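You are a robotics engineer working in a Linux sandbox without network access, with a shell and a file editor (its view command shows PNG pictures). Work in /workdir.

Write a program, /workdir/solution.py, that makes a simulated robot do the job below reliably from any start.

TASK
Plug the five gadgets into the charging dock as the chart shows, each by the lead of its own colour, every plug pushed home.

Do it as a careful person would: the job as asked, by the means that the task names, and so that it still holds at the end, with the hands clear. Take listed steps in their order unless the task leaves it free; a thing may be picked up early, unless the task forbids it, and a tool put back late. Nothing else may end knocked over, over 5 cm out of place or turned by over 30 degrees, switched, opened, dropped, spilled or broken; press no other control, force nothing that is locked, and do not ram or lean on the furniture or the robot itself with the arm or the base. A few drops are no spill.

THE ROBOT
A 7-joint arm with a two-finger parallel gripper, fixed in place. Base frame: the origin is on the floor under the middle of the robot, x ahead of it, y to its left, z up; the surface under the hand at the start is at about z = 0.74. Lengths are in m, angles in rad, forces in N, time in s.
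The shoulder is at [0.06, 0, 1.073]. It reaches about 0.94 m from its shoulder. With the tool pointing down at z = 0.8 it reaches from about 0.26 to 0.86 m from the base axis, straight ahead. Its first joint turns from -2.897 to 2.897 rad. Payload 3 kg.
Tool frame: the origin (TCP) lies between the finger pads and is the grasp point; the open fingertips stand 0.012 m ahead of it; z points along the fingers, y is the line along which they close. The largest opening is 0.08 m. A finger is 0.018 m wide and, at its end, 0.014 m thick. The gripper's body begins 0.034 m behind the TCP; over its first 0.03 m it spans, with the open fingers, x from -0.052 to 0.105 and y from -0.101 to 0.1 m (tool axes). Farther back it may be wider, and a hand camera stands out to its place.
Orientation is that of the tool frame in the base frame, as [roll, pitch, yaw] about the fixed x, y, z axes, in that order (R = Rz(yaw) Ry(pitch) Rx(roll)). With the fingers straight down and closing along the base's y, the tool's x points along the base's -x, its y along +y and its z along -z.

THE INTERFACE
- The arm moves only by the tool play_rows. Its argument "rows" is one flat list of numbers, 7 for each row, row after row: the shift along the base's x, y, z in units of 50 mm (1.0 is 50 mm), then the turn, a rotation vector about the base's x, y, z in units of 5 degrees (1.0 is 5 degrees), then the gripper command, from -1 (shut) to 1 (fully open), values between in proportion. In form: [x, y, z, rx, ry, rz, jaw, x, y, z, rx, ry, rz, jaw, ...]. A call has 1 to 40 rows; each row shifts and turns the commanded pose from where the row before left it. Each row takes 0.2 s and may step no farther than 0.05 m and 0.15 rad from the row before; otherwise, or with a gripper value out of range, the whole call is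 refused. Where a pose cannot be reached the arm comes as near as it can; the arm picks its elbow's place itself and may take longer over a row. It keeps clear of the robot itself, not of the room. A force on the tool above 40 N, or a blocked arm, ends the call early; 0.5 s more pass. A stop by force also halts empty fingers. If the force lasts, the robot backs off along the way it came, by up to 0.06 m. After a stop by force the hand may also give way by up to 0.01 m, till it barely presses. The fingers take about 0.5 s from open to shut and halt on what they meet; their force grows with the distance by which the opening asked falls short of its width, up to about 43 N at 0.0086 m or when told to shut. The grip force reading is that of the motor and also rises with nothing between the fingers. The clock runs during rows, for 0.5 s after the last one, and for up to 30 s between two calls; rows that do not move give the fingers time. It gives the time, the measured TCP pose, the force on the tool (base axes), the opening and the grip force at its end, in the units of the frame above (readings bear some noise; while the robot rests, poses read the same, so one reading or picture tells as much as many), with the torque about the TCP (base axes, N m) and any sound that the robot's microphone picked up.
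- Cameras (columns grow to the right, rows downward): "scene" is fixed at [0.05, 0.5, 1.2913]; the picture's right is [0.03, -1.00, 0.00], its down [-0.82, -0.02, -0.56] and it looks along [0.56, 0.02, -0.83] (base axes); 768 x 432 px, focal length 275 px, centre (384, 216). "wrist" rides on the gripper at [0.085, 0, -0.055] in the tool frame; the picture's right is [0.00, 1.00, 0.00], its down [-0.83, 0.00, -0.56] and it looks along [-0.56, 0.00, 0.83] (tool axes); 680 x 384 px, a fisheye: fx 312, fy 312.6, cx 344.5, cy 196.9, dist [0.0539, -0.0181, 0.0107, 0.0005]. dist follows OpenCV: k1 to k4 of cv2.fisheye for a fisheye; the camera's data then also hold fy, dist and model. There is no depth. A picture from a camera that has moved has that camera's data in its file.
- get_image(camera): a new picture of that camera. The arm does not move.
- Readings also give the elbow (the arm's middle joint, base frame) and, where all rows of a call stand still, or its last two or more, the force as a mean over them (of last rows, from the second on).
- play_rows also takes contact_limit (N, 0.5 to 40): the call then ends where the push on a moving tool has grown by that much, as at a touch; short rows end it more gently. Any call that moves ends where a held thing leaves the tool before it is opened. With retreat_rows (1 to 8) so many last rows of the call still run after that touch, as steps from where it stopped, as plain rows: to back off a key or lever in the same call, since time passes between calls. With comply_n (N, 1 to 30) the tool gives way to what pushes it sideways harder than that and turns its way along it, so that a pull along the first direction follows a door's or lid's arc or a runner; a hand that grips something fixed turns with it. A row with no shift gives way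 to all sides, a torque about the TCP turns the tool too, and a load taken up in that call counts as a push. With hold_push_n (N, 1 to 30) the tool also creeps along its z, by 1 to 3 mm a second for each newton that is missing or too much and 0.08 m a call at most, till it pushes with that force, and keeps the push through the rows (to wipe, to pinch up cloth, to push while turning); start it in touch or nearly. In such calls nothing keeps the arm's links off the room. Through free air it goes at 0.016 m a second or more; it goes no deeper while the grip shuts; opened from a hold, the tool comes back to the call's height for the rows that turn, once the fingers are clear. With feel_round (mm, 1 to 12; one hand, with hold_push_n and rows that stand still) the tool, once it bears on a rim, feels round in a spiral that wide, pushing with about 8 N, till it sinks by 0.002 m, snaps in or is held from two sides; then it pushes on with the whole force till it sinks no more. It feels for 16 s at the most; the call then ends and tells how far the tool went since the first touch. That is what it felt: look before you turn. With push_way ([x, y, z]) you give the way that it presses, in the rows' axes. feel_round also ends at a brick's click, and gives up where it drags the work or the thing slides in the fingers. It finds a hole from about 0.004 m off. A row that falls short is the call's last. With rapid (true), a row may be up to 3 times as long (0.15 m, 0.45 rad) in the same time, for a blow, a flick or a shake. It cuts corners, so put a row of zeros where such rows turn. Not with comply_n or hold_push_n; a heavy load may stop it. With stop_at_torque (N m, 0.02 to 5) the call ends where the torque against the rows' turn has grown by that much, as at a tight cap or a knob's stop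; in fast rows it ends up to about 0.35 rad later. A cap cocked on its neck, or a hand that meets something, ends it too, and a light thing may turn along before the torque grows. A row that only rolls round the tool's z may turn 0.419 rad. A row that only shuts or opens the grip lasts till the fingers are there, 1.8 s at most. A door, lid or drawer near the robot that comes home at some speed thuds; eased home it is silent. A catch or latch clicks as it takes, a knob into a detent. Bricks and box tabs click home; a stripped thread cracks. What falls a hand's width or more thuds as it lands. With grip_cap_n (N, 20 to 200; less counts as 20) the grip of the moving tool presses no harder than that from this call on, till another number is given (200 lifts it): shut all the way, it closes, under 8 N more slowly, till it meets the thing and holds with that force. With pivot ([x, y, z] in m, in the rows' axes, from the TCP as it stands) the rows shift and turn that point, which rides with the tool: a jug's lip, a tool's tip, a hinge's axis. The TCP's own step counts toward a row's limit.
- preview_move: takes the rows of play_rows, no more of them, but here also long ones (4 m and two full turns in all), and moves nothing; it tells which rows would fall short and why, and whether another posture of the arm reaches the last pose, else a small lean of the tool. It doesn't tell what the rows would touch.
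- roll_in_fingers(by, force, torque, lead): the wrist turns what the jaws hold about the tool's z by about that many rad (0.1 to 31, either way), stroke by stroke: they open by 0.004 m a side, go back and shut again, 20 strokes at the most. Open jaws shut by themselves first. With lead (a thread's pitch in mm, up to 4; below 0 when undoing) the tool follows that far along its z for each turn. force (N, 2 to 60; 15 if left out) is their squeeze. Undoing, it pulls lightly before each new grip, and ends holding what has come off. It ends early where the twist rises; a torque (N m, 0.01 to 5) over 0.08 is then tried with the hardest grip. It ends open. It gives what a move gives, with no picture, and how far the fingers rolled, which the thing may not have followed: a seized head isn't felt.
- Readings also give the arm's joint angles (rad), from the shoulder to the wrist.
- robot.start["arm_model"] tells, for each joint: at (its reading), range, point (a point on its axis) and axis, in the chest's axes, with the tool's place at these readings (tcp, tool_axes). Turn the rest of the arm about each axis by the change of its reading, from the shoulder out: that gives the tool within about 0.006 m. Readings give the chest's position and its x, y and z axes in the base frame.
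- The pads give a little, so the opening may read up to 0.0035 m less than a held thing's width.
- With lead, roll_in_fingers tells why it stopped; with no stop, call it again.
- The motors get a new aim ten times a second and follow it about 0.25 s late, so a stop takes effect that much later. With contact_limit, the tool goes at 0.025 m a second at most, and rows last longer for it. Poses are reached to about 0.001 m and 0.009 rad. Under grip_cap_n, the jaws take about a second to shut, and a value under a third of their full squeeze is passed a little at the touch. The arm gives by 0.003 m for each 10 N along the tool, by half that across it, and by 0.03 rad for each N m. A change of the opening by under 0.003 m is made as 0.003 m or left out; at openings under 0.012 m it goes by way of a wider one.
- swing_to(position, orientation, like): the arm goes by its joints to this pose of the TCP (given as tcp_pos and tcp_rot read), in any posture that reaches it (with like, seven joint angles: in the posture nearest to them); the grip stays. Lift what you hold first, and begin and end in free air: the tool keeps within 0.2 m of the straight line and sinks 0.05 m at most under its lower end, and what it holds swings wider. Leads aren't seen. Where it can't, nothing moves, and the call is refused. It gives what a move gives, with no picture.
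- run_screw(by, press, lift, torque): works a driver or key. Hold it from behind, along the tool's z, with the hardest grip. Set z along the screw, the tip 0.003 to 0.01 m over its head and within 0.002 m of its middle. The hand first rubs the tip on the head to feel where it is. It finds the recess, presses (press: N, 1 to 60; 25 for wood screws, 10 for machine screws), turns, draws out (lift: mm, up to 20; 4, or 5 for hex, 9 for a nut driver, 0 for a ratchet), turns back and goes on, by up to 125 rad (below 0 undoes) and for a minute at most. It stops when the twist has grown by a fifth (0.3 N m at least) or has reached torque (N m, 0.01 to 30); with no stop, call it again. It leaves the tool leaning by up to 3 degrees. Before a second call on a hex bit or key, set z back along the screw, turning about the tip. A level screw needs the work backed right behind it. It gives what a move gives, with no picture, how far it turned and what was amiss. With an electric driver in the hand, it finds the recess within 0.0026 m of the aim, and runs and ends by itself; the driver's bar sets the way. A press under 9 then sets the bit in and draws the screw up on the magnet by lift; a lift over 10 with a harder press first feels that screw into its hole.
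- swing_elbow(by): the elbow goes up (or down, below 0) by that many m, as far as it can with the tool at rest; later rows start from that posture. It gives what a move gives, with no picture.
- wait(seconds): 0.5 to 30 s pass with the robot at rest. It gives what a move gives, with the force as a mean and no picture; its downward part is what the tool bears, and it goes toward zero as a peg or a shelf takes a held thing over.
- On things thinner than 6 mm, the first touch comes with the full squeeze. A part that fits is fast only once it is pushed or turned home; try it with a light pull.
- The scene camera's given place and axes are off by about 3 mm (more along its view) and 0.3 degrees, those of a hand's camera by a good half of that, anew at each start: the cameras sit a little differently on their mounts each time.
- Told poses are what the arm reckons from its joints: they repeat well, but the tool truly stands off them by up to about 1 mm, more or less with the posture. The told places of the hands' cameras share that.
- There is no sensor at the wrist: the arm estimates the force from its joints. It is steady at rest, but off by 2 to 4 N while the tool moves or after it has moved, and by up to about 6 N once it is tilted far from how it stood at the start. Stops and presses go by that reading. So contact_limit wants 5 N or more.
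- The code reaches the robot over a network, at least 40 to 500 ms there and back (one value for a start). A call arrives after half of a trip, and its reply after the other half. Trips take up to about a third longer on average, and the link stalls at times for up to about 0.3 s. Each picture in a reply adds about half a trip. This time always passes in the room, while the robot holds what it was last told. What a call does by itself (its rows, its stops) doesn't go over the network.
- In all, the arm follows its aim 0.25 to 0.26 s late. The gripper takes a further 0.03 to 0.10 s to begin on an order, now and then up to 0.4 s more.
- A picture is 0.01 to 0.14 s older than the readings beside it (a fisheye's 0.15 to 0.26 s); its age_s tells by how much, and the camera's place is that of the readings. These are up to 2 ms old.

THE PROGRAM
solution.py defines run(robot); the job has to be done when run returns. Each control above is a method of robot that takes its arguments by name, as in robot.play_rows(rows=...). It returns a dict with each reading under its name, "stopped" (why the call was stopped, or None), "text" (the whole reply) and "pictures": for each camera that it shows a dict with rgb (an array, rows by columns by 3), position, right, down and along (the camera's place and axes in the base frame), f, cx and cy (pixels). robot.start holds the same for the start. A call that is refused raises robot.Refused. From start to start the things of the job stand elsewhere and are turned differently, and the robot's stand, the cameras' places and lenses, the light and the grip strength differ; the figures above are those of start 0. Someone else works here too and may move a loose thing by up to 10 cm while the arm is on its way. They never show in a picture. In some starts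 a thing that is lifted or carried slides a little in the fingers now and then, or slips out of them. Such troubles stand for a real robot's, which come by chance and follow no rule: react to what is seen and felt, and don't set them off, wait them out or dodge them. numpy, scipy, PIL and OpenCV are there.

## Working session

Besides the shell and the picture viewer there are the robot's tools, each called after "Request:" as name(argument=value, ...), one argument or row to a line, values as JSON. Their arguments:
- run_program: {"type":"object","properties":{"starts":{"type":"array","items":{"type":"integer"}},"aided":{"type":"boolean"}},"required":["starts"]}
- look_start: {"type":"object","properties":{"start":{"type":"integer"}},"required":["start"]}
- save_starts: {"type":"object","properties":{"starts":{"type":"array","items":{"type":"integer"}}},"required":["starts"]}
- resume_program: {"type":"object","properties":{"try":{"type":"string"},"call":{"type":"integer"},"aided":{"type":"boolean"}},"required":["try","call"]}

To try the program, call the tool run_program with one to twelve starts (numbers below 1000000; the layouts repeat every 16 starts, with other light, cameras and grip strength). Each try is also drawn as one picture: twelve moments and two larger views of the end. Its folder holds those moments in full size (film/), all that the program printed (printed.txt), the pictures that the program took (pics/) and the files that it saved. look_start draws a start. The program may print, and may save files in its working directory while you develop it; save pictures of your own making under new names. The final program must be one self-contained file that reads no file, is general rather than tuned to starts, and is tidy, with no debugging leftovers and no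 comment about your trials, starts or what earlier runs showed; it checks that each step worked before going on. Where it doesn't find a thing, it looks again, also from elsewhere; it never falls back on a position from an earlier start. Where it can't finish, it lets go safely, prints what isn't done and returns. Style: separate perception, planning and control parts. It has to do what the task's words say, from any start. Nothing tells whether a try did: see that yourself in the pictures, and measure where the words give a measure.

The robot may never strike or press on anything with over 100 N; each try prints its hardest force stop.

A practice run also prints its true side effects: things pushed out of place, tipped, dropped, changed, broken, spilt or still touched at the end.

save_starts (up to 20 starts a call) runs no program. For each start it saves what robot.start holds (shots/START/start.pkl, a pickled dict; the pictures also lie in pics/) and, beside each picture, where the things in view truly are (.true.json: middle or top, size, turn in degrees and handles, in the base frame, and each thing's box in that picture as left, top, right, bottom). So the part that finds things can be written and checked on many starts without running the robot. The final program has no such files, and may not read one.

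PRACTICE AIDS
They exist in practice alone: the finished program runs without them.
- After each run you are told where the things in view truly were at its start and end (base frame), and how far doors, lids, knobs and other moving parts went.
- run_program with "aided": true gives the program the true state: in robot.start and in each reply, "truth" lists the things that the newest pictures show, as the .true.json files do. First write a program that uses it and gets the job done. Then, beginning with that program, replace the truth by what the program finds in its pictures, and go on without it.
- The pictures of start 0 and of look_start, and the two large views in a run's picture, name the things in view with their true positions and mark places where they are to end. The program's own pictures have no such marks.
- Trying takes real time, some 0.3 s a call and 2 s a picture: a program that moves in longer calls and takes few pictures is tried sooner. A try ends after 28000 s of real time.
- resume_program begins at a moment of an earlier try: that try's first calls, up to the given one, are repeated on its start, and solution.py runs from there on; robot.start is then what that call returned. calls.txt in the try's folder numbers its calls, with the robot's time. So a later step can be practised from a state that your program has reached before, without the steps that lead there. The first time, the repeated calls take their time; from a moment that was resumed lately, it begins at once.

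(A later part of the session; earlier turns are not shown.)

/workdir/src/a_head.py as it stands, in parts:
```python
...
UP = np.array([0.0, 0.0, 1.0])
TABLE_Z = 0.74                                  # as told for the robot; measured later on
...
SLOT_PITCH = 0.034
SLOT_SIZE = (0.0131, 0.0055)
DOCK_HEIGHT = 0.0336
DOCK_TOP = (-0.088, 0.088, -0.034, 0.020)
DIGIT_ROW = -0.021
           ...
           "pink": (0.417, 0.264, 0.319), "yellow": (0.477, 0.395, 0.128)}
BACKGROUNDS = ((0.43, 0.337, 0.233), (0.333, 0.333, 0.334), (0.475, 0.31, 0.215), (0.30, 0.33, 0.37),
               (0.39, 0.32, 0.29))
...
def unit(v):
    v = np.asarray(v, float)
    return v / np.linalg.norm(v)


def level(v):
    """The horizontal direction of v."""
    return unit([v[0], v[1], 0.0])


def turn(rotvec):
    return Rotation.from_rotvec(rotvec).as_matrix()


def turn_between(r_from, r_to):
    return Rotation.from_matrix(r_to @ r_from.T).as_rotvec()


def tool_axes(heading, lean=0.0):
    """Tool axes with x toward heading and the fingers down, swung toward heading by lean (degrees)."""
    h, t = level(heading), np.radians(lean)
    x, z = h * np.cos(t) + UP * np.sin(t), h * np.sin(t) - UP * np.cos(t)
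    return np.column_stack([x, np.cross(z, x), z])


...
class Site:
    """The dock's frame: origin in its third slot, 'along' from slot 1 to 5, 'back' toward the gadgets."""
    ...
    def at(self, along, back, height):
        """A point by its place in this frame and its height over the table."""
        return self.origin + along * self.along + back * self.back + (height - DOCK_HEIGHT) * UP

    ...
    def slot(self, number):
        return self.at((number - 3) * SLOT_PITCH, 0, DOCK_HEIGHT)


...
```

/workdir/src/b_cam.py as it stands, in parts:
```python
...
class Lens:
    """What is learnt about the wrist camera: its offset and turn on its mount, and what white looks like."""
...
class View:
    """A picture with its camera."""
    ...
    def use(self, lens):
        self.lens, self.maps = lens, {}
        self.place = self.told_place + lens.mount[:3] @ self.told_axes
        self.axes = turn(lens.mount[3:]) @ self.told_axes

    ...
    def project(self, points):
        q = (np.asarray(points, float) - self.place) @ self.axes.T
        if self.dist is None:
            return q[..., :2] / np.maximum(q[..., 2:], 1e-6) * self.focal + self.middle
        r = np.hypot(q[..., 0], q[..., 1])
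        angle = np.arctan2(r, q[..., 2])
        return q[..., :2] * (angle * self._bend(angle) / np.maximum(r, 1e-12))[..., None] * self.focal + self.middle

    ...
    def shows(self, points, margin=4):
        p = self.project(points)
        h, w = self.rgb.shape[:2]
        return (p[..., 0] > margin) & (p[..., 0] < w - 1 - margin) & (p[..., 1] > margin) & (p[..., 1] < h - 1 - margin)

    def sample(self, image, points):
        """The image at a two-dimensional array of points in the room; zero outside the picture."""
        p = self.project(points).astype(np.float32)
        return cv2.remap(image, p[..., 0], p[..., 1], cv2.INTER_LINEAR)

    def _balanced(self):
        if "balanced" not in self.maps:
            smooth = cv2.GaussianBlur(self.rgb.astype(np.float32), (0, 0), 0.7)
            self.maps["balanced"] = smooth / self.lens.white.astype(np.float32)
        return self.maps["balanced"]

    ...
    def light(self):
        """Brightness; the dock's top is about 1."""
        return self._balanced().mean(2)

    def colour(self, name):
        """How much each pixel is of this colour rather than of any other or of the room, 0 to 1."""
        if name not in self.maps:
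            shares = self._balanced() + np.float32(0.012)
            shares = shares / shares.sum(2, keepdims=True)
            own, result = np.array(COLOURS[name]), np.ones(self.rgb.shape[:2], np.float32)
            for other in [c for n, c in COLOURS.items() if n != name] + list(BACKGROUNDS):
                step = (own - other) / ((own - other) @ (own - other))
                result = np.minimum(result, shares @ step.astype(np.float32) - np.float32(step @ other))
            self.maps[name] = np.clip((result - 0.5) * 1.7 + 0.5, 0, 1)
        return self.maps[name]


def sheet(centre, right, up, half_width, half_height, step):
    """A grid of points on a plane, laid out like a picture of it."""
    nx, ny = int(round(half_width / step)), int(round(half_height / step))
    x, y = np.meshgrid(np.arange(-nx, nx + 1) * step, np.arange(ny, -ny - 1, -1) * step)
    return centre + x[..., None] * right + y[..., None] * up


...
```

View /workdir/dev/a.png

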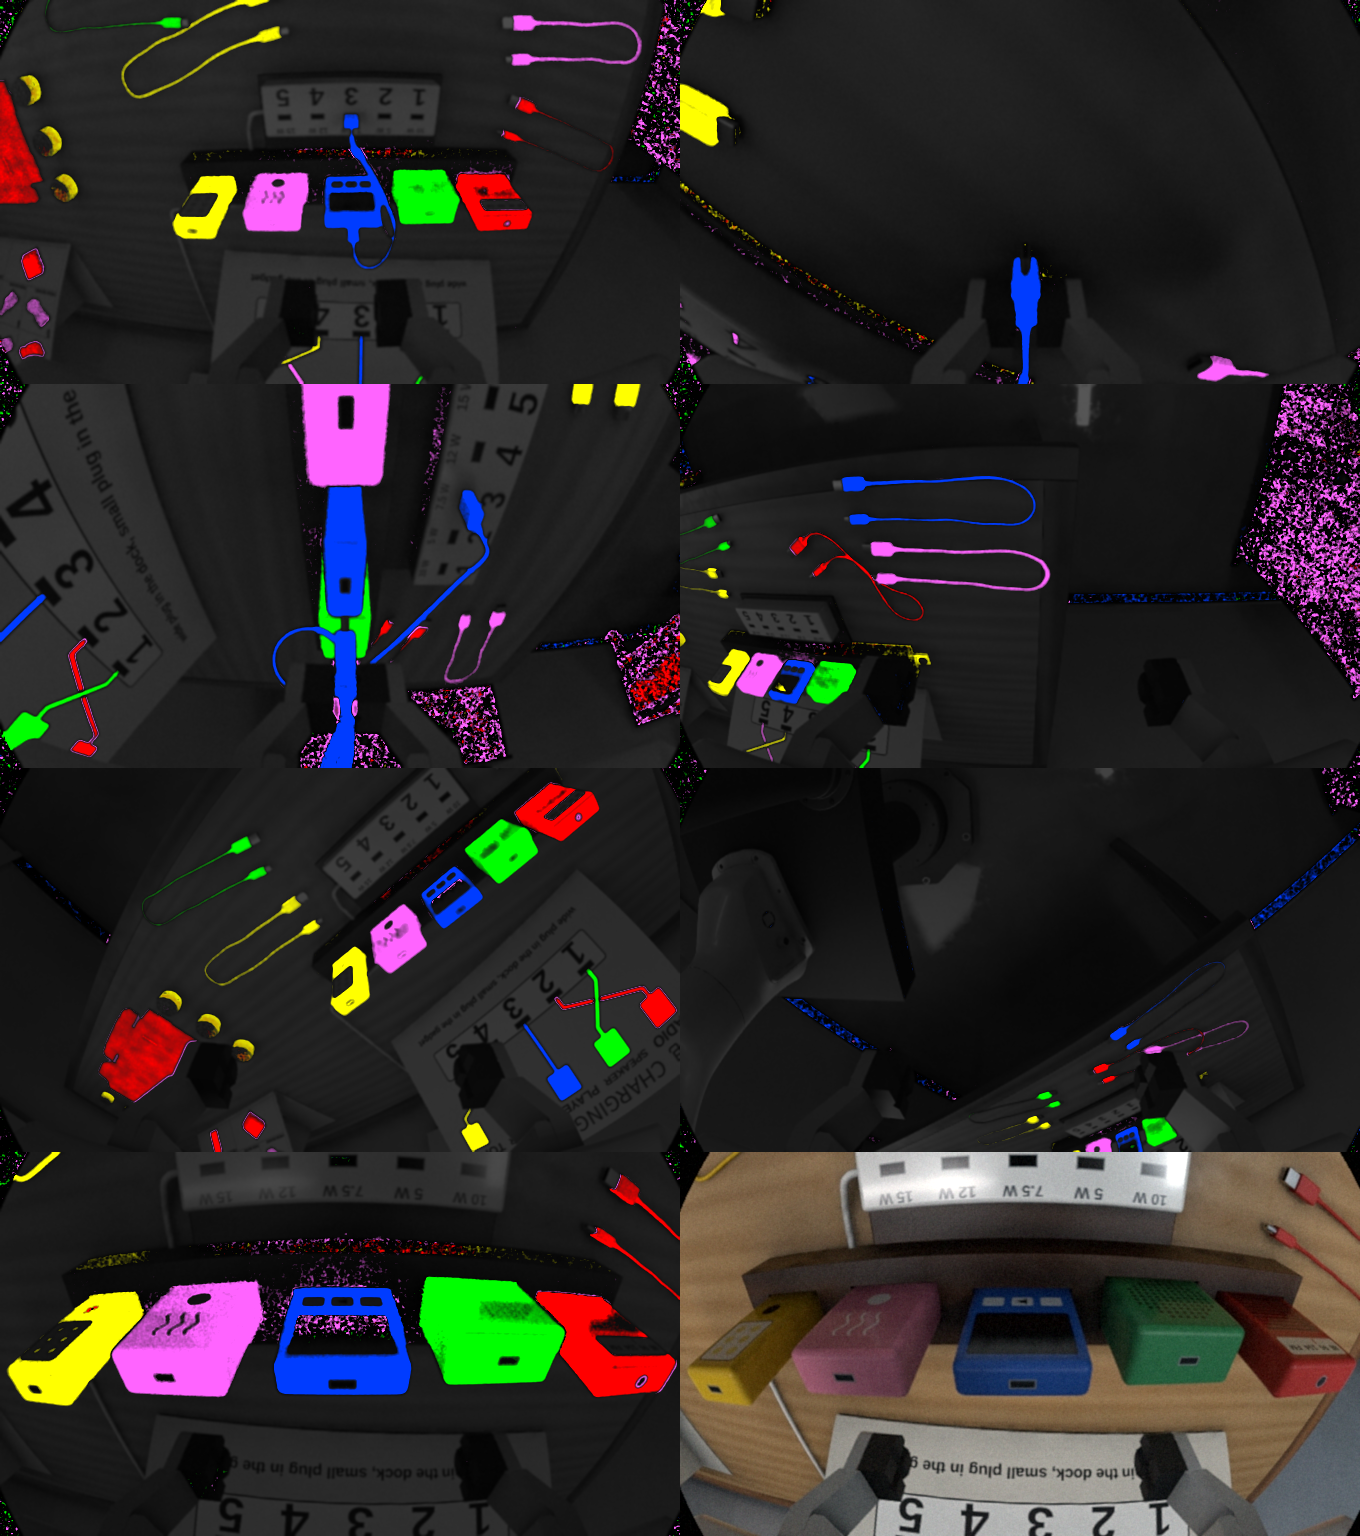

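```bash
cd /workdir/src; python3 - <<'EOF'
import re
s=open('b_cam.py').read()
s=s.replace("""            self.maps[name] = np.clip((result - 0.5) * 1.7 + 0.5, 0, 1)
""","""            lit = np.clip(self.light / BRIGHTNESS[name] / 0.12 - 1, 0, 1)
            self.maps[name] = np.clip((result - 0.5) * 1.7 + 0.5, 0, 1) * lit
""")
s=s.replace("""        return self._balanced().mean(2)
""","""        if "light" not in self.maps:
            self.maps["light"] = self._balanced().mean(2)
        return self.maps["light"]
""")
open('b_cam.py','w').write(s)
s=open('a_head.py').read()
s=s.replace("BACKGROUNDS = (","BRIGHTNESS = {\"red\": 0.39, \"green\": 0.45, \"blue\": 0.4, \"pink\": 0.9, \"yellow\": 0.8}\nBACKGROUNDS = (")
open('a_head.py','w').write(s)
EOF
cat > c_dock.py <<'EOF'
def dock_template(step):
    """The dock from above (white top, dark slots, grey digits, dark surround) and where that holds."""
    grid = sheet(np.zeros(2), np.array([1.0, 0]), np.array([0, 1.0]), 0.108, 0.108, step)
    x, y = grid[..., 0], grid[..., 1]
    left, right, front, back = DOCK_TOP
    look = ((x > left) & (x < right) & (y > front) & (y < back)).astype(np.float32)
    for k in range(-2, 3):
        look[(abs(x - k * SLOT_PITCH) < 0.0066) & (abs(y) < 0.0028)] = 0
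        look[(abs(x - k * SLOT_PITCH) < 0.005) & (abs(y - DIGIT_ROW) < 0.009)] = 0.4
    mask = (x > left - 0.009) & (x < right + 0.009) & (y > front - 0.009) & (y < back + 0.009)
    return ((look - look[mask].mean()) * mask).astype(np.float32), mask.astype(np.float32)


def find_dock(view, around, reach):
    """The best match for the dock within reach of a point: a rough Site and the match's score."""
    step = 0.002
    centre = np.array([around[0], around[1], TABLE_Z + DOCK_HEIGHT])
    grid = sheet(centre, np.array([1.0, 0, 0]), np.array([0, 1.0, 0]), reach + 0.108, reach + 0.108, step)
    whiteness = np.log(view.sample(view.rgb, grid).min(2).astype(np.float32) + 15)
    look, mask = dock_template(step)
    half = look.shape[0] // 2

    def match(degrees):
        warp = cv2.getRotationMatrix2D((half, half), degrees, 1)
        t, m = (cv2.warpAffine(a, warp, a.shape) for a in (look, mask))
        total, squares = (cv2.matchTemplate(a, m, cv2.TM_CCORR) for a in (whiteness, whiteness ** 2))
        spread = np.maximum(squares - total ** 2 / m.sum(), 0) + 0.01 * m.sum()
        score = cv2.matchTemplate(whiteness, t, cv2.TM_CCORR) / np.sqrt(spread * (t * t).sum())
        _, best, _, (i, j) = cv2.minMaxLoc(score)
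        return best, degrees, i, j

    rough = max(match(a) for a in range(-180, 180, 3))[1]
    score, degrees, i, j = max(match(rough + a) for a in np.arange(-2, 2.1, 0.5))
    return Site(grid[j + half, i + half].copy(), np.radians(degrees)), score


def find_hole(view, guess, site, size, reach):
    """The pixel of the middle of a dark hole of this size on a level top near guess; None if it is unclear."""
    step, border = 0.00025, 0.0025
    half = np.array(size) / 2 + border
    grid = sheet(guess, site.along, site.back, half[0] + reach, half[1] + reach, step)
    if not view.shows(grid[[0, 0, -1, -1], [0, -1, 0, -1]]).all():
        return None
    offsets = sheet(np.zeros(2), np.array([1.0, 0]), np.array([0, 1.0]), half[0], half[1], step)
    look = np.clip((np.abs(offsets) - np.array(size) / 2).max(2) / 0.001 + 0.5, 0, 1).astype(np.float32)
    score = cv2.matchTemplate(view.sample(view.light, grid), look, cv2.TM_CCOEFF_NORMED)
    _, best, _, (i, j) = cv2.minMaxLoc(score)
    if best < 0.6 or not (0 < i < score.shape[1] - 1 and 0 < j < score.shape[0] - 1):
        return None
    weight = np.clip(score - 0.9 * best, 0, None)
    rows, columns = np.indices(score.shape)
    i, j = (columns * weight).sum() / weight.sum(), (rows * weight).sum() / weight.sum()
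    shift = (i - (score.shape[1] - 1) / 2) * site.along - (j - (score.shape[0] - 1) / 2) * site.back
    return view.project(guess + shift * step)


def white_of(views, site):
    """The colour of the dock's top, between its slots."""
    spots = np.array([[site.at((k + 0.5) * SLOT_PITCH, b, DOCK_HEIGHT) for k in range(-2, 2)] for b in (-0.02, -0.01, 0)])
    seen = [v.sample(v.rgb, spots)[v.shows(spots)] for v in views]
    seen = np.concatenate(seen).astype(float)
    light = seen.mean(1)
    usable = (light > 0.6 * np.median(light)) & (seen.max(1) < 250)
    return np.median(seen[usable if usable.sum() > 5 else light > 0], 0)


def calibrate(views, site):
    """Fits the dock's frame and the wrist camera's mount to the slots in several views.

    Returns the site, the lens and the number of slot sightings that agree with them."""
    lens = Lens(white=white_of(views, site))

    def model(x):
        fitted = Lens(x[4:], lens.white)
        for view in views:
            view.use(fitted)
        return Site(x[:3], x[3]), fitted

    def errors(x):
        fitted = model(x)[0]
        seen = [view.project(fitted.slot(k)) - pixel for view, k, pixel in sightings]
        return np.concatenate(seen + [x[4:7] / 0.002 * 0.5, x[7:] / 0.0035 * 0.5])

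    x = np.r_[site.origin, site.yaw, np.zeros(6)]
    for reach in (0.007, 0.0025):
        site = model(x)[0]
        sightings = [(v, k, find_hole(v, site.slot(k), site, SLOT_SIZE, reach)) for v in views for k in range(1, 6)]
        sightings = [s for s in sightings if s[2] is not None]
        if len(sightings) < 6:
            return site, lens, 0
        x = least_squares(errors, x, x_scale=0.001, loss="soft_l1", f_scale=0.5).x
    agree = int((np.linalg.norm(errors(x)[:-6].reshape(-1, 2), axis=1) < 1.5).sum())
    return *model(x), agree


EOF
cat > m_kin.py <<'EOF'
# ======================================================================================================
# Planning
# ======================================================================================================

class Kinematics:
    """The arm's joints, from the model that the robot tells."""

    def __init__(self, start):
        model, chest = start["arm_model"], np.array(start["chest axes"], float).T
        origin = np.array(start["chest position"], float)
        self.rest, self.limits = np.array(model["at"]), np.array(model["range"])
        self.axes = np.array([unit(chest @ a) for a in model["axis"]])
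        self.points = np.array(model["point"]) @ chest.T + origin
        self.tcp, self.tool = chest @ model["tcp"] + origin, chest @ np.array(model["tool_axes"]).T

    def forward(self, joints):
        """The TCP, the tool's axes, and each joint's axis and a point on it."""
        r, t, axes, points = np.eye(3), np.zeros(3), [], []
        steps = Rotation.from_rotvec(self.axes * (joints - self.rest)[:, None]).as_matrix()
        for axis, point, step in zip(self.axes, self.points, steps):
            axes.append(r @ axis)
            points.append(r @ point + t)
            t, r = t + r @ (point - step @ point), r @ step
        return r @ self.tcp + t, r @ self.tool, np.array(axes), np.array(points)

    def plain_posture(self, position, axes):
        """Elbow up, facing the position, with the last joint turned the way that its range allows."""
        offset = position - self.points[0]
        joints = np.array([np.arctan2(offset[1], offset[0]), 0.4, 0, 1.9, 0, 0.85, 0])
        flat, heading = self.forward(joints)[1], level(axes[:, 0])
        middle = self.limits[6].mean()
        twist = np.arctan2(heading @ flat[:, 1], heading @ flat[:, 0])
        joints[6] = (twist - middle + np.pi) % (2 * np.pi) - np.pi + middle
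        return joints

    def solve(self, position, axes):
        """Joint angles near the plain posture that reach this pose, or None."""
        low, high = self.limits[:, 0] + 0.06, self.limits[:, 1] - 0.06
        joints = np.clip(self.plain_posture(position, axes), low, high)
        for _ in range(40):
            tcp, tool, joint_axes, points = self.forward(joints)
            error = np.r_[position - tcp, 0.3 * turn_between(tool, axes)]
            if np.linalg.norm(error) < 5e-4:
                return joints
            jacobian = np.vstack([np.cross(joint_axes, tcp - points).T, 0.3 * joint_axes.T])
            for _ in range(3):
                step = jacobian.T @ np.linalg.solve(jacobian @ jacobian.T + 2e-4 * np.eye(6), error)
                stuck = ((joints <= low) & (step < 0)) | ((joints >= high) & (step > 0))
                if not stuck.any():
                    break
                jacobian[:, stuck] = 0
            joints = np.clip(joints + step * min(1.0, 0.3 / max(np.abs(step).max(), 1e-9)), low, high)
        return None

    def heading_change(self, from_position, from_axes, to_position, to_axes):
        """The turn about the vertical between two poses, the way round that the last joint can go."""
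        a, b = self.plain_posture(from_position, from_axes), self.plain_posture(to_position, to_axes)
        return (b[0] - a[0]) - (b[6] - a[6])


WRIST_CAMERA = np.array([0.085, 0.0, -0.055])


def viewpoint(place, heading, lean):
    """The tool's pose that puts the wrist camera at this place. It looks straight down at a lean of 34."""
    axes = tool_axes(heading, lean)
    return place - axes @ WRIST_CAMERA, axes


EOF
cat > s_arm.py <<'EOF'
# ======================================================================================================
# Control
# ======================================================================================================

class Setback(Exception):
    """A step did not work; the job looks again and starts that plug anew."""


class Arm:
    """Moves the tool to poses. Rows count from the commanded pose, so that is kept beside the measured one."""

    def __init__(self, robot):
        self.robot, self.kinematics = robot, Kinematics(robot.start)
        self.lens, self.jaw = Lens(), 1.0
        self._read(robot.start)
        self.rebase()

    def _read(self, reply):
        self.position = np.array(reply["tcp_pos"], float)
        self.axes = Rotation.from_euler("xyz", reply["tcp_rot"]).as_matrix()
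        self.force = np.array(reply["wrist_force"], float)
        self.opening = float(reply["gripper_width"])
        self.joints = np.array(reply["joint angles"], float)
        self.text = reply.get("text") or ""
        self.stopped = reply.get("stopped")

    def rebase(self):
        self.aim, self.aim_axes = self.position.copy(), self.axes.copy()

    def _rows(self, poses):
        rows = []
        for position, axes in poses:
            shift, spin = (position - self.aim) / 0.05, np.degrees(turn_between(self.aim_axes, axes)) / 5
            rows.append([*shift, *spin, self.jaw])
            self.aim, self.aim_axes = np.array(position, float), axes
        return rows

    def follow(self, poses, **options):
        """Goes through these poses, a row for each. False if that was cut short."""
        for first in range(0, len(poses), 40):
            rows = self._rows(poses[first:first + 40])
            self._read(self.robot.play_rows(rows=[float(v) for row in rows for v in row], **options))
            if self.stopped or "out of reach" in self.text:
                self.rebase()
                return False
        return True

    def line(self, position, axes=None, step=0.03, start=None):
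        """Poses on the straight way from start (else the commanded pose) to this one."""
        p0, r0 = start or (self.aim, self.aim_axes)
        axes = r0 if axes is None else axes
        swing = self.kinematics.heading_change(p0, r0, position, axes)
        rest = turn_between(r0, turn(-swing * UP) @ axes)
        count = int(max(1, np.ceil(np.linalg.norm(position - p0) / step), np.ceil((abs(swing) + np.linalg.norm(rest)) / 0.13)))
        return [(p0 + (position - p0) * s, turn(swing * s * UP) @ turn(rest * s) @ r0) for s in np.arange(1, count + 1) / count]

    def move(self, position, axes=None, step=0.03, **options):
        return self.follow(self.line(np.asarray(position, float), axes, step), **options)

    def route(self, *poses, step=0.03, **options):
        """Goes through several poses (position, axes) in one go."""
        path = []
        for position, axes in poses:
            path += self.line(np.asarray(position, float), axes, step, path[-1] if path else None)
        return self.follow(path, **options)

    def rest(self, rows=2, **options):
        return self.follow([(self.aim, self.aim_axes)] * rows, **options)

    def set_jaws(self, opening):
        self.jaw = float(np.clip(opening / 0.04 - 1, -1, 1))

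    def straighten(self):
        """Brings a posture that has wandered back to the plain one. The hand has to be in free air."""
        plain = self.kinematics.solve(self.aim, self.aim_axes)
        if plain is None or np.abs(plain - self.joints).max() < 0.3:
            return
        try:
            self._read(self.robot.swing_to(position=[float(v) for v in self.aim], like=[float(v) for v in plain],
                                           orientation=[float(v) for v in Rotation.from_matrix(self.aim_axes).as_euler("xyz")]))
        except self.robot.Refused:
            return
        self.rebase()

    def look(self, camera="wrist"):
        self.rest(1)
        reply = self.robot.get_image(camera=camera)
        self._read(reply)
        return View(reply["pictures"][camera], self.lens if camera == "wrist" else None)


EOF
cd ../dev; cat > build.py <<'EOF'
import glob,sys
src=''.join(open(f).read() for f in sorted(glob.glob('/workdir/src/[a-y]_*.py')))
extra=''.join(open('/workdir/dev/'+f).read() for f in sys.argv[1:])
open('/workdir/solution.py','w').write(src.rstrip()+'\n'+('\n\n'+extra if extra else ''))
EOF
cat > x1.py <<'EOF'
import pickle,time
def run(robot):
    np.set_printoptions(precision=4,suppress=True,linewidth=200)
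    a=Arm(robot)
    c=[find_dock(View(p),(0.45,0.25),0.45) for p in robot.start['pictures'].values()]
    print(c)
    site=max(c,key=lambda x:x[1])[0]
    def go(dd,nn,h,hd,lean):
        p,R=viewpoint(site.at(dd,nn,h),site.heading(hd),lean)
        t=time.time(); ok=a.move(p,R); v=a.look(); print(ok,np.round((a.position-p)*1000,1),np.round(a.joints,2),a.kinematics.solve(p,R),round(time.time()-t,1)); return v
    a.move([a.aim[0],a.aim[1],max(a.aim[2],1.02)])
    p,R=viewpoint(site.at(0,-0.12,0.32),site.heading(0),0); a.move([p[0],p[1],a.aim[2]],R); print(a.joints); a.straighten(); print(a.joints,a.text)
    vs=[go(0,-0.11,0.29,0,0)]
    site,s=find_dock(vs[0],site.origin,0.1); print(site,s)
    vs+=[go(-0.15,-0.03,0.27,-65,0),go(-0.03,-0.03,0.24,0,0),go(0.17,0.0,0.29,85,0),go(0.04,-0.10,0.17,15,-5)]
    site,a.lens,ag=calibrate(vs,site); print(site,a.lens,ag)
    go(0.13,-0.17,0.28,0,15); go(-0.15,-0.17,0.28,0,15)
    pickle.dump((site.origin,site.yaw,a.lens.mount,a.lens.white),open('cal.pkl','wb'))
EOF
python3 build.py x1.py
```

```text
(no output)
```

Request:
run_program(
  starts=[0,1,2,3,4,5,6,7,8,9,10,11],
  aided=true,
)

```text
start 0: the program crashed; ended at 13 s after 5 calls; force stops 0; side effects: none; picture: runs/020_start0/film.png
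truly, at the start (base frame, m): red lead middle [0.278, 0.75, 0.742]; wide red plug middle [0.317, 0.641, 0.744], turned 37.0 degrees; small red plug middle [0.354, 0.662, 0.745], turned -69.0 degrees; green lead middle [0.581, 0.187, 0.742]; wide green plug middle [0.497, 0.266, 0.744], turned -110.0 degrees; small green plug middle [0.532, 0.29, 0.744], turned 124.0 degrees; blue lead middle [0.259, 0.536, 0.743]; wide blue plug middle [0.318, 0.437, 0.744], turned 20.0 degrees; small blue plug middle [0.348, 0.467, 0.744], turned -56.0 degrees; pink lead middle [0.187, 0.64, 0.742]; wide pink plug middle [0.267, 0.556, 0.744], turned -26.0 degrees; small pink plug middle [0.291, 0.591, 0.744], turned -36.0 degrees; yellow lead middle [0.561, 0.315, 0.742]; wide yellow plug middle [0.45, 0.351, 0.744], turned 142.0 degrees; small yellow plug middle [0.474, 0.385, 0.744], turned 143.0 degrees; music player middle [0.529, 0.557, 0.798], turned -45.0 degrees
truly, at the end (base frame, m): red lead middle [0.278, 0.75, 0.742]; wide red plug middle [0.317, 0.641, 0.744], turned 37.0 degrees; small red plug middle [0.354, 0.662, 0.745], turned -69.0 degrees; green lead middle [0.581, 0.187, 0.742]; wide green plug middle [0.497, 0.266, 0.744], turned -110.0 degrees; small green plug middle [0.532, 0.29, 0.744], turned 124.0 degrees; blue lead middle [0.259, 0.536, 0.743]; wide blue plug middle [0.318, 0.437, 0.744], turned 20.0 degrees; small blue plug middle [0.348, 0.467, 0.744], turned -56.0 degrees; pink lead middle [0.187, 0.64, 0.742]; wide pink plug middle [0.267, 0.556, 0.744], turned -26.0 degrees; small pink plug middle [0.291, 0.591, 0.744], turned -36.0 degrees; yellow lead middle [0.561, 0.315, 0.742]; wide yellow plug middle [0.45, 0.351, 0.744], turned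 142.0 degrees; small yellow plug middle [0.474, 0.385, 0.744], turned 143.0 degrees; music player middle [0.529, 0.557, 0.798], turned -45.0 degrees
[(Site(origin=array([0.476 , 0.498 , 0.7736]), yaw=np.float64(-0.767944870877505)), 0.7399207353591919), (Site(origin=array([0.47  , 0.5   , 0.7736]), yaw=np.float64(-0.7766715171374766)), 0.7782019376754761)]
[ 0.822  0.236  0.072  1.883 -0.023  1.025  0.108]
[ 0.822  0.236  0.072  1.883 -0.023  1.025  0.108] time: 11.0
tcp_pos: [0.4457, 0.4753, 1.0245]
tcp_rot: [-3.138, -0.002, -2.346]
wrist_force: [-0.3, -0.1, 0.5]
ft_torque: [0.23, 0.06, -0.04]
gripper_width: 0.0799
grasp_force: 0.1
joint angles: [0.822, 0.236, 0.072, 1.883, -0.023, 1.025, 0.108]
elbow: [0.1601, 0.117, 1.3607]
joints allow a turn about the tool's z of: [1.92, -3.84]
chest position: [0.0, -0.0, 1.0732]
chest axes: [[1.0, 0.0, 0.0], [0.0, 1.0, 0.0], [0.0, 0.0, 1.0]]
Traceback (most recent call last):
  File "solution.py", line 499, in run
    vs=[go(0,-0.11,0.29,0,0)]
        ~~^^^^^^^^^^^^^^^^^^
  File "solution.py", line 496, in go
    t=time.time(); ok=a.move(p,R); v=a.look(); print(ok,np.round((a.position-p)*1000,1),np.round(a.joints,2),a.kinematics.solve(p,R),round(time.time()-t,1)); return v
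                                     ~~~~~~^^
  File "solution.py", line 483, in look
    self._read(reply)
    ~~~~~~~~~~^^^^^^^
  File "solution.py", line 414, in _read
    self.position = np.array(reply["tcp_pos"], float)
                             ~~~~~^^^^^^^^^^^
KeyError: 'tcp_pos'

start 1: the program crashed; ended at 14 s after 5 calls; force stops 0; side effects: none; picture: runs/020_start1/film.png
truly, at the start (base frame, m): red lead middle [0.186, 0.747, 0.742]; wide red plug middle [0.228, 0.639, 0.744], turned 38.0 degrees; small red plug middle [0.263, 0.661, 0.745], turned -67.0 degrees; green lead middle [0.431, 0.282, 0.742]; wide green plug middle [0.339, 0.352, 0.744], turned -104.0 degrees; small green plug middle [0.371, 0.379, 0.744], turned 130.0 degrees; blue lead middle [0.108, 0.561, 0.742]; wide blue plug middle [0.192, 0.481, 0.744], turned 50.0 degrees; small blue plug middle [0.213, 0.517, 0.744], turned -34.0 degrees; pink lead middle [0.074, 0.668, 0.742]; wide pink plug middle [0.155, 0.586, 0.744], turned 48.0 degrees; small pink plug middle [0.178, 0.621, 0.744], turned -36.0 degrees; yellow lead middle [0.532, 0.332, 0.742]; wide yellow plug middle [0.45, 0.413, 0.744], turned 35.0 degrees; small yellow plug middle [0.486, 0.436, 0.744], turned 117.0 degrees; pocket radio middle [0.313, 0.703, 0.8], turned -45.0 degrees
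truly, at the end (base frame, m): red lead middle [0.186, 0.747, 0.742]; wide red plug middle [0.228, 0.639, 0.744], turned 38.0 degrees; small red plug middle [0.263, 0.661, 0.745], turned -67.0 degrees; green lead middle [0.431, 0.282, 0.742]; wide green plug middle [0.339, 0.352, 0.744], turned -104.0 degrees; small green plug middle [0.371, 0.379, 0.744], turned 130.0 degrees; blue lead middle [0.108, 0.561, 0.742]; wide blue plug middle [0.192, 0.481, 0.744], turned 50.0 degrees; small blue plug middle [0.213, 0.517, 0.744], turned -34.0 degrees; pink lead middle [0.074, 0.668, 0.742]; wide pink plug middle [0.155, 0.586, 0.744], turned 48.0 degrees; small pink plug middle [0.178, 0.621, 0.744], turned -36.0 degrees; yellow lead middle [0.532, 0.332, 0.742]; wide yellow plug middle [0.45, 0.413, 0.744], turned 35.0 degrees; small yellow plug middle [0.486, 0.436, 0.744], turned 117.0 degrees; music player middle [0.423, 0.593, 0.798], turned -45.0 degrees
[(Site(origin=array([0.366 , 0.548 , 0.7736]), yaw=np.float64(-0.8028514559173916)), 0.6242382526397705), (Site(origin=array([0.368 , 0.534 , 0.7736]), yaw=np.float64(-0.7941248096574199)), 0.66642165184021)]
[ 1.026  0.155  0.038  2.005 -0.01   0.984  0.291]
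[ 1.026  0.155  0.038  2.005 -0.01   0.984  0.291] time: 11.5
tcp_pos: [0.3437, 0.5087, 1.0201]
tcp_rot: [-3.138, -0.002, -2.363]
wrist_force: [-1.5, 1.4, -0.9]
ft_torque: [-0.32, -0.37, -0.06]
gripper_width: 0.0799
grasp_force: 0.1
joint angles: [1.026, 0.155, 0.038, 2.005, -0.01, 0.984, 0.291]
elbow: [0.1249, 0.1129, 1.372]
joints allow a turn about the tool's z of: [1.745, -4.014]
chest position: [-0.0, -0.0003, 1.073]
chest axes: [[1.0, 0.0, 0.0001], [0.0, 1.0, 0.0], [-0.0001, 0.0, 1.0]]
Traceback (most recent call last):
  File "solution.py", line 499, in run
    vs=[go(0,-0.11,0.29,0,0)]
        ~~^^^^^^^^^^^^^^^^^^
  File "solution.py", line 496, in go
    t=time.time(); ok=a.move(p,R); v=a.look(); print(ok,np.round((a.position-p)*1000,1),np.round(a.joints,2),a.kinematics.solve(p,R),round(time.time()-t,1)); return v
                                     ~~~~~~^^
  File "solution.py", line 483, in look
    self._read(reply)
    ~~~~~~~~~~^^^^^^^
  File "solution.py", line 414, in _read
    self.position = np.array(reply["tcp_pos"], float)
                             ~~~~~^^^^^^^^^^^
KeyError: 'tcp_pos'

start 2: the program crashed; ended at 15 s after 5 calls; force stops 0; side effects: none; picture: runs/020_start2/film.png
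truly, at the start (base frame, m): red lead middle [0.147, 0.75, 0.742]; wide red plug middle [0.255, 0.706, 0.744], turned 85.0 degrees; small red plug middle [0.263, 0.748, 0.745], turned -20.0 degrees; green lead middle [0.502, 0.354, 0.743]; wide green plug middle [0.386, 0.343, 0.744], turned -107.0 degrees; small green plug middle [0.392, 0.384, 0.744], turned -119.0 degrees; blue lead middle [0.217, 0.598, 0.743]; wide blue plug middle [0.274, 0.498, 0.744], turned 91.0 degrees; small blue plug middle [0.306, 0.527, 0.744], turned -55.0 degrees; pink lead middle [0.132, 0.63, 0.742]; wide pink plug middle [0.194, 0.532, 0.744], turned 36.0 degrees; small pink plug middle [0.224, 0.561, 0.744], turned -47.0 degrees; yellow lead middle [0.523, 0.333, 0.744]; wide yellow plug middle [0.467, 0.435, 0.745], turned -69.0 degrees; small yellow plug middle [0.502, 0.444, 0.745], turned -70.0 degrees
truly, at the end (base frame, m): red lead middle [0.147, 0.75, 0.742]; wide red plug middle [0.255, 0.706, 0.744], turned 85.0 degrees; small red plug middle [0.263, 0.748, 0.745], turned -20.0 degrees; green lead middle [0.502, 0.354, 0.743]; wide green plug middle [0.386, 0.343, 0.744], turned -107.0 degrees; small green plug middle [0.392, 0.384, 0.744], turned -119.0 degrees; blue lead middle [0.217, 0.598, 0.743]; wide blue plug middle [0.274, 0.498, 0.744], turned 91.0 degrees; small blue plug middle [0.306, 0.527, 0.744], turned -55.0 degrees; pink lead middle [0.132, 0.63, 0.742]; wide pink plug middle [0.194, 0.532, 0.744], turned 36.0 degrees; small pink plug middle [0.224, 0.561, 0.744], turned -47.0 degrees; yellow lead middle [0.523, 0.333, 0.744]; wide yellow plug middle [0.467, 0.435, 0.745], turned -69.0 degrees; small yellow plug middle [0.502, 0.444, 0.745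], turned -70.0 degrees; music player middle [0.458, 0.628, 0.798], turned -45.0 degrees
[(Site(origin=array([0.402 , 0.58  , 0.7736]), yaw=np.float64(-0.8028514559173916)), 0.6530764698982239), (Site(origin=array([0.402 , 0.566 , 0.7736]), yaw=np.float64(-0.7592182246175333)), 0.6509857773780823)]
[ 0.796  0.337  0.288  1.765 -0.11   1.059  0.354]
[ 0.796  0.337  0.288  1.765 -0.11   1.059  0.354] time: 13.0
tcp_pos: [0.3774, 0.5564, 1.0197]
tcp_rot: [-3.14, -0.002, -2.373]
wrist_force: [0.0, 0.8, -0.7]
ft_torque: [-0.14, 0.09, 0.04]
gripper_width: 0.0799
grasp_force: 0.0
joint angles: [0.796, 0.337, 0.288, 1.765, -0.11, 1.059, 0.354]
elbow: [0.169, 0.1442, 1.3449]
joints allow a turn about the tool's z of: [1.745, -4.363]
chest position: [-0.0, -0.0002, 1.073]
chest axes: [[1.0, -0.0001, 0.0], [0.0001, 1.0, 0.0], [0.0, 0.0, 1.0]]
Traceback (most recent call last):
  File "solution.py", line 499, in run
    vs=[go(0,-0.11,0.29,0,0)]
        ~~^^^^^^^^^^^^^^^^^^
  File "solution.py", line 496, in go
    t=time.time(); ok=a.move(p,R); v=a.look(); print(ok,np.round((a.position-p)*1000,1),np.round(a.joints,2),a.kinematics.solve(p,R),round(time.time()-t,1)); return v
                                     ~~~~~~^^
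  File "solution.py", line 483, in look
    self._read(reply)
    ~~~~~~~~~~^^^^^^^
  File "solution.py", line 414, in _read
    self.position = np.array(reply["tcp_pos"], float)
                             ~~~~~^^^^^^^^^^^
KeyError: 'tcp_pos'

start 3: the program crashed; ended at 15 s after 5 calls; force stops 0; side effects: none; picture: runs/020_start3/film.png
truly, at the start (base frame, m): red lead middle [0.26, 0.772, 0.743]; wide red plug middle [0.338, 0.696, 0.745], turned 150.0 degrees; small red plug middle [0.365, 0.714, 0.745], turned -17.0 degrees; green lead middle [0.583, 0.291, 0.742]; wide green plug middle [0.488, 0.358, 0.744], turned 161.0 degrees; small green plug middle [0.519, 0.386, 0.744], turned 101.0 degrees; blue lead middle [0.213, 0.603, 0.742]; wide blue plug middle [0.284, 0.512, 0.744], turned 42.0 degrees; small blue plug middle [0.311, 0.544, 0.744], turned -42.0 degrees; pink lead middle [0.258, 0.699, 0.743]; wide pink plug middle [0.314, 0.591, 0.744], turned -14.0 degrees; small pink plug middle [0.339, 0.627, 0.744], turned -75.0 degrees; yellow lead middle [0.514, 0.407, 0.742]; wide yellow plug middle [0.41, 0.452, 0.744], turned 155.0 degrees; small yellow plug middle [0.451, 0.462, 0.744], turned 86.0 degrees
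truly, at the end (base frame, m): red lead middle [0.26, 0.772, 0.743]; wide red plug middle [0.338, 0.696, 0.745], turned 150.0 degrees; small red plug middle [0.365, 0.714, 0.745], turned -17.0 degrees; green lead middle [0.583, 0.291, 0.742]; wide green plug middle [0.488, 0.358, 0.744], turned 161.0 degrees; small green plug middle [0.519, 0.386, 0.744], turned 101.0 degrees; blue lead middle [0.213, 0.603, 0.742]; wide blue plug middle [0.284, 0.512, 0.744], turned 42.0 degrees; small blue plug middle [0.311, 0.544, 0.744], turned -42.0 degrees; pink lead middle [0.258, 0.699, 0.743]; wide pink plug middle [0.314, 0.591, 0.744], turned -14.0 degrees; small pink plug middle [0.339, 0.627, 0.744], turned -75.0 degrees; yellow lead middle [0.514, 0.407, 0.742]; wide yellow plug middle [0.41, 0.452, 0.744], turned 155.0 degrees; small yellow plug middle [0.451, 0.462, 0.744], turned 86.0 degrees; music player middle [0.529, 0.628, 0.798], turned -45.0 degrees
[(Site(origin=array([0.476 , 0.57  , 0.7736]), yaw=np.float64(-0.7766715171374766)), 0.8162009716033936), (Site(origin=array([0.734 , 0.7   , 0.7736]), yaw=np.float64(-2.609267231731523)), 0.5264648795127869)]
[ 1.063  0.426 -0.136  1.616  0.066  1.108  0.117]
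[ 1.063  0.426 -0.136  1.616  0.066  1.108  0.117] time: 12.1
tcp_pos: [0.4523, 0.5454, 1.0199]
tcp_rot: [3.14, -0.005, -2.349]
wrist_force: [-1.0, -0.5, 1.1]
ft_torque: [-0.01, -0.09, 0.16]
gripper_width: 0.08
grasp_force: 0.0
joint angles: [1.063, 0.426, -0.136, 1.616, 0.066, 1.108, 0.117]
elbow: [0.1699, 0.1741, 1.327]
joints allow a turn about the tool's z of: [2.094, -4.014]
chest position: [-0.0, -0.0002, 1.0731]
chest axes: [[1.0, 0.0, 0.0], [0.0, 1.0, 0.0001], [0.0, -0.0001, 1.0]]
Traceback (most recent call last):
  File "solution.py", line 499, in run
    vs=[go(0,-0.11,0.29,0,0)]
        ~~^^^^^^^^^^^^^^^^^^
  File "solution.py", line 496, in go
    t=time.time(); ok=a.move(p,R); v=a.look(); print(ok,np.round((a.position-p)*1000,1),np.round(a.joints,2),a.kinematics.solve(p,R),round(time.time()-t,1)); return v
                                     ~~~~~~^^
  File "solution.py", line 483, in look
    self._read(reply)
    ~~~~~~~~~~^^^^^^^
  File "solution.py", line 414, in _read
    self.position = np.array(reply["tcp_pos"], float)
                             ~~~~~^^^^^^^^^^^
KeyError: 'tcp_pos'

start 4: the program crashed; ended at 14 s after 5 calls; force stops 0; side effects: none; picture: runs/020_start4/film.png
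truly, at the start (base frame, m): red lead middle [0.171, 0.742, 0.742]; wide red plug middle [0.228, 0.641, 0.744], turned 46.0 degrees; small red plug middle [0.26, 0.668, 0.745], turned -59.0 degrees; green lead middle [0.426, 0.286, 0.742]; wide green plug middle [0.317, 0.326, 0.744], turned -45.0 degrees; small green plug middle [0.339, 0.362, 0.744], turned 152.0 degrees; blue lead middle [0.009, 0.631, 0.743]; wide blue plug middle [0.087, 0.544, 0.744], turned -56.0 degrees; small blue plug middle [0.111, 0.579, 0.744], turned 143.0 degrees; pink lead middle [0.13, 0.564, 0.742]; wide pink plug middle [0.22, 0.491, 0.744], turned -25.0 degrees; small pink plug middle [0.239, 0.528, 0.744], turned -28.0 degrees; yellow lead middle [0.505, 0.304, 0.742]; wide yellow plug middle [0.405, 0.362, 0.744], turned 152.0 degrees; small yellow plug middle [0.434, 0.393, 0.744], turned 130.0 degrees; pocket radio middle [0.313, 0.703, 0.8], turned -45.0 degrees
truly, at the end (base frame, m): red lead middle [0.171, 0.742, 0.742]; wide red plug middle [0.228, 0.641, 0.744], turned 46.0 degrees; small red plug middle [0.26, 0.668, 0.745], turned -59.0 degrees; green lead middle [0.426, 0.286, 0.742]; wide green plug middle [0.317, 0.326, 0.744], turned -45.0 degrees; small green plug middle [0.339, 0.362, 0.744], turned 152.0 degrees; blue lead middle [0.009, 0.631, 0.743]; wide blue plug middle [0.087, 0.544, 0.744], turned -56.0 degrees; small blue plug middle [0.111, 0.579, 0.744], turned 143.0 degrees; pink lead middle [0.13, 0.564, 0.742]; wide pink plug middle [0.22, 0.491, 0.744], turned -25.0 degrees; small pink plug middle [0.239, 0.528, 0.744], turned -28.0 degrees; yellow lead middle [0.505, 0.304, 0.742]; wide yellow plug middle [0.405, 0.362, 0.744], turned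 152.0 degrees; small yellow plug middle [0.434, 0.393, 0.744], turned 130.0 degrees; music player middle [0.423, 0.592, 0.798], turned -45.0 degrees
[(Site(origin=array([0.36  , 0.538 , 0.7736]), yaw=np.float64(-0.8028514559173916)), 0.7205262780189514), (Site(origin=array([0.366 , 0.534 , 0.7736]), yaw=np.float64(-0.7766715171374766)), 0.699190616607666)]
[ 0.897  0.157  0.188  2.009 -0.035  0.981  0.332]
[ 0.897  0.157  0.188  2.009 -0.035  0.981  0.332] time: 11.9
tcp_pos: [0.3352, 0.5132, 1.0196]
tcp_rot: [-3.141, -0.002, -2.37]
wrist_force: [0.8, 0.9, 1.7]
ft_torque: [-0.07, 0.02, 0.33]
gripper_width: 0.0799
grasp_force: 0.0
joint angles: [0.897, 0.157, 0.188, 2.009, -0.035, 0.981, 0.332]
elbow: [0.1289, 0.111, 1.373]
joints allow a turn about the tool's z of: [1.745, -4.014]
chest position: [-0.0001, -0.0001, 1.073]
chest axes: [[1.0, 0.0, 0.0], [0.0, 1.0, 0.0001], [0.0, -0.0001, 1.0]]
Traceback (most recent call last):
  File "solution.py", line 499, in run
    vs=[go(0,-0.11,0.29,0,0)]
        ~~^^^^^^^^^^^^^^^^^^
  File "solution.py", line 496, in go
    t=time.time(); ok=a.move(p,R); v=a.look(); print(ok,np.round((a.position-p)*1000,1),np.round(a.joints,2),a.kinematics.solve(p,R),round(time.time()-t,1)); return v
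                                     ~~~~~~^^
  File "solution.py", line 483, in look
    self._read(reply)
    ~~~~~~~~~~^^^^^^^
  File "solution.py", line 414, in _read
    self.position = np.array(reply["tcp_pos"], float)
                             ~~~~~^^^^^^^^^^^
KeyError: 'tcp_pos'

start 5: the program crashed; ended at 14 s after 5 calls; force stops 0; side effects: none; picture: runs/020_start5/film.png
truly, at the start (base frame, m): red lead middle [0.242, 0.582, 0.742]; wide red plug middle [0.335, 0.513, 0.744], turned -9.0 degrees; small red plug middle [0.354, 0.55, 0.745], turned -30.0 degrees; green lead middle [0.501, 0.417, 0.745]; wide green plug middle [0.387, 0.432, 0.744], turned 157.0 degrees; small green plug middle [0.402, 0.472, 0.744], turned 180.0 degrees; blue lead middle [0.103, 0.664, 0.742]; wide blue plug middle [0.205, 0.608, 0.745], turned 161.0 degrees; small blue plug middle [0.217, 0.648, 0.744], turned 24.0 degrees; pink lead middle [0.228, 0.7, 0.742]; wide pink plug middle [0.292, 0.604, 0.744], turned -13.0 degrees; small pink plug middle [0.321, 0.634, 0.744], turned -45.0 degrees; yellow lead middle [0.63, 0.323, 0.742]; wide yellow plug middle [0.528, 0.378, 0.744], turned 30.0 degrees; small yellow plug middle [0.555, 0.41, 0.744], turned 138.0 degrees; pocket torch middle [0.639, 0.517, 0.804], turned -45.0 degrees
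truly, at the end (base frame, m): red lead middle [0.242, 0.582, 0.742]; wide red plug middle [0.335, 0.513, 0.744], turned -9.0 degrees; small red plug middle [0.354, 0.55, 0.745], turned -30.0 degrees; green lead middle [0.501, 0.417, 0.745]; wide green plug middle [0.387, 0.432, 0.744], turned 157.0 degrees; small green plug middle [0.402, 0.472, 0.744], turned 180.0 degrees; blue lead middle [0.103, 0.664, 0.742]; wide blue plug middle [0.205, 0.608, 0.745], turned 161.0 degrees; small blue plug middle [0.217, 0.648, 0.744], turned 24.0 degrees; pink lead middle [0.228, 0.7, 0.742]; wide pink plug middle [0.292, 0.604, 0.744], turned -13.0 degrees; small pink plug middle [0.321, 0.634, 0.744], turned -45.0 degrees; yellow lead middle [0.63, 0.323, 0.742]; wide yellow plug middle [0.528, 0.378, 0.744], turned 30.0 degrees; small yellow plug middle [0.555, 0.41, 0.744], turned 138.0 degrees; music player middle [0.529, 0.628, 0.798], turned -45.0 degrees
[(Site(origin=array([0.476 , 0.568 , 0.7736]), yaw=np.float64(-0.7941248096574199)), 0.8363036513328552), (Site(origin=array([0.47  , 0.57  , 0.7736]), yaw=np.float64(-0.7766715171374766)), 0.7212594747543335)]
[ 0.757  0.394  0.229  1.567 -0.096  1.194  0.23 ]
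[ 0.757  0.394  0.229  1.567 -0.096  1.194  0.23 ] time: 11.7
tcp_pos: [0.4509, 0.5439, 1.0607]
tcp_rot: [-3.14, -0.002, -2.367]
wrist_force: [-1.7, -0.1, -1.4]
ft_torque: [0.07, -0.52, -0.17]
gripper_width: 0.0801
grasp_force: 0.1
joint angles: [0.757, 0.394, 0.229, 1.567, -0.096, 1.194, 0.23]
elbow: [0.189, 0.148, 1.334]
joints allow a turn about the tool's z of: [1.92, -4.014]
chest position: [-0.0, -0.0002, 1.0729]
chest axes: [[1.0, 0.0, 0.0001], [0.0, 1.0, 0.0001], [-0.0001, -0.0001, 1.0]]
Traceback (most recent call last):
  File "solution.py", line 499, in run
    vs=[go(0,-0.11,0.29,0,0)]
        ~~^^^^^^^^^^^^^^^^^^
  File "solution.py", line 496, in go
    t=time.time(); ok=a.move(p,R); v=a.look(); print(ok,np.round((a.position-p)*1000,1),np.round(a.joints,2),a.kinematics.solve(p,R),round(time.time()-t,1)); return v
                                     ~~~~~~^^
  File "solution.py", line 483, in look
    self._read(reply)
    ~~~~~~~~~~^^^^^^^
  File "solution.py", line 414, in _read
    self.position = np.array(reply["tcp_pos"], float)
                             ~~~~~^^^^^^^^^^^
KeyError: 'tcp_pos'

start 6: the program crashed; ended at 16 s after 5 calls; force stops 0; side effects: none; picture: runs/020_start6/film.png
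truly, at the start (base frame, m): red lead middle [0.196, 0.59, 0.742]; wide red plug middle [0.247, 0.486, 0.744], turned 43.0 degrees; small red plug middle [0.28, 0.511, 0.745], turned -62.0 degrees; green lead middle [0.453, 0.196, 0.742]; wide green plug middle [0.414, 0.305, 0.744], turned 12.0 degrees; small green plug middle [0.455, 0.31, 0.744], turned 83.0 degrees; blue lead middle [0.042, 0.702, 0.743]; wide blue plug middle [0.091, 0.603, 0.745], turned 130.0 degrees; small blue plug middle [0.116, 0.611, 0.744], turned -62.0 degrees; pink lead middle [0.089, 0.594, 0.742]; wide pink plug middle [0.145, 0.493, 0.744], turned 6.0 degrees; small pink plug middle [0.176, 0.52, 0.744], turned -31.0 degrees; yellow lead middle [0.437, 0.363, 0.742]; wide yellow plug middle [0.323, 0.393, 0.744], turned 143.0 degrees; small yellow plug middle [0.347, 0.427, 0.744], turned 141.0 degrees
truly, at the end (base frame, m): red lead middle [0.196, 0.59, 0.742]; wide red plug middle [0.247, 0.486, 0.744], turned 43.0 degrees; small red plug middle [0.28, 0.511, 0.745], turned -62.0 degrees; green lead middle [0.453, 0.196, 0.742]; wide green plug middle [0.414, 0.305, 0.744], turned 12.0 degrees; small green plug middle [0.455, 0.31, 0.744], turned 83.0 degrees; blue lead middle [0.042, 0.702, 0.743]; wide blue plug middle [0.091, 0.603, 0.745], turned 130.0 degrees; small blue plug middle [0.116, 0.611, 0.744], turned -62.0 degrees; pink lead middle [0.089, 0.594, 0.742]; wide pink plug middle [0.145, 0.493, 0.744], turned 6.0 degrees; small pink plug middle [0.176, 0.52, 0.744], turned -31.0 degrees; yellow lead middle [0.437, 0.363, 0.742]; wide yellow plug middle [0.323, 0.393, 0.744], turned 143.0 degrees; small yellow plug middle [0.347, 0.427, 0.744], turned 141.0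 degrees; music player middle [0.423, 0.593, 0.798], turned -45.0 degrees
[(Site(origin=array([0.364 , 0.54  , 0.7736]), yaw=np.float64(-0.8028514559173916)), 0.7079029083251953), (Site(origin=array([0.368 , 0.536 , 0.7736]), yaw=np.float64(-0.7592182246175333)), 0.6786589622497559)]
[ 0.899  0.129  0.182  1.944 -0.024  1.068  0.323]
[ 0.899  0.129  0.182  1.944 -0.024  1.068  0.323] time: 12.7
tcp_pos: [0.339, 0.5161, 1.0573]
tcp_rot: [3.138, 0.002, -2.374]
wrist_force: [-2.0, 0.9, -1.7]
ft_torque: [-0.22, -0.21, 0.06]
gripper_width: 0.0801
grasp_force: 0.0
joint angles: [0.899, 0.129, 0.182, 1.944, -0.024, 1.068, 0.323]
elbow: [0.1239, 0.1041, 1.376]
joints allow a turn about the tool's z of: [1.745, -4.014]
chest position: [-0.0002, 0.0001, 1.073]
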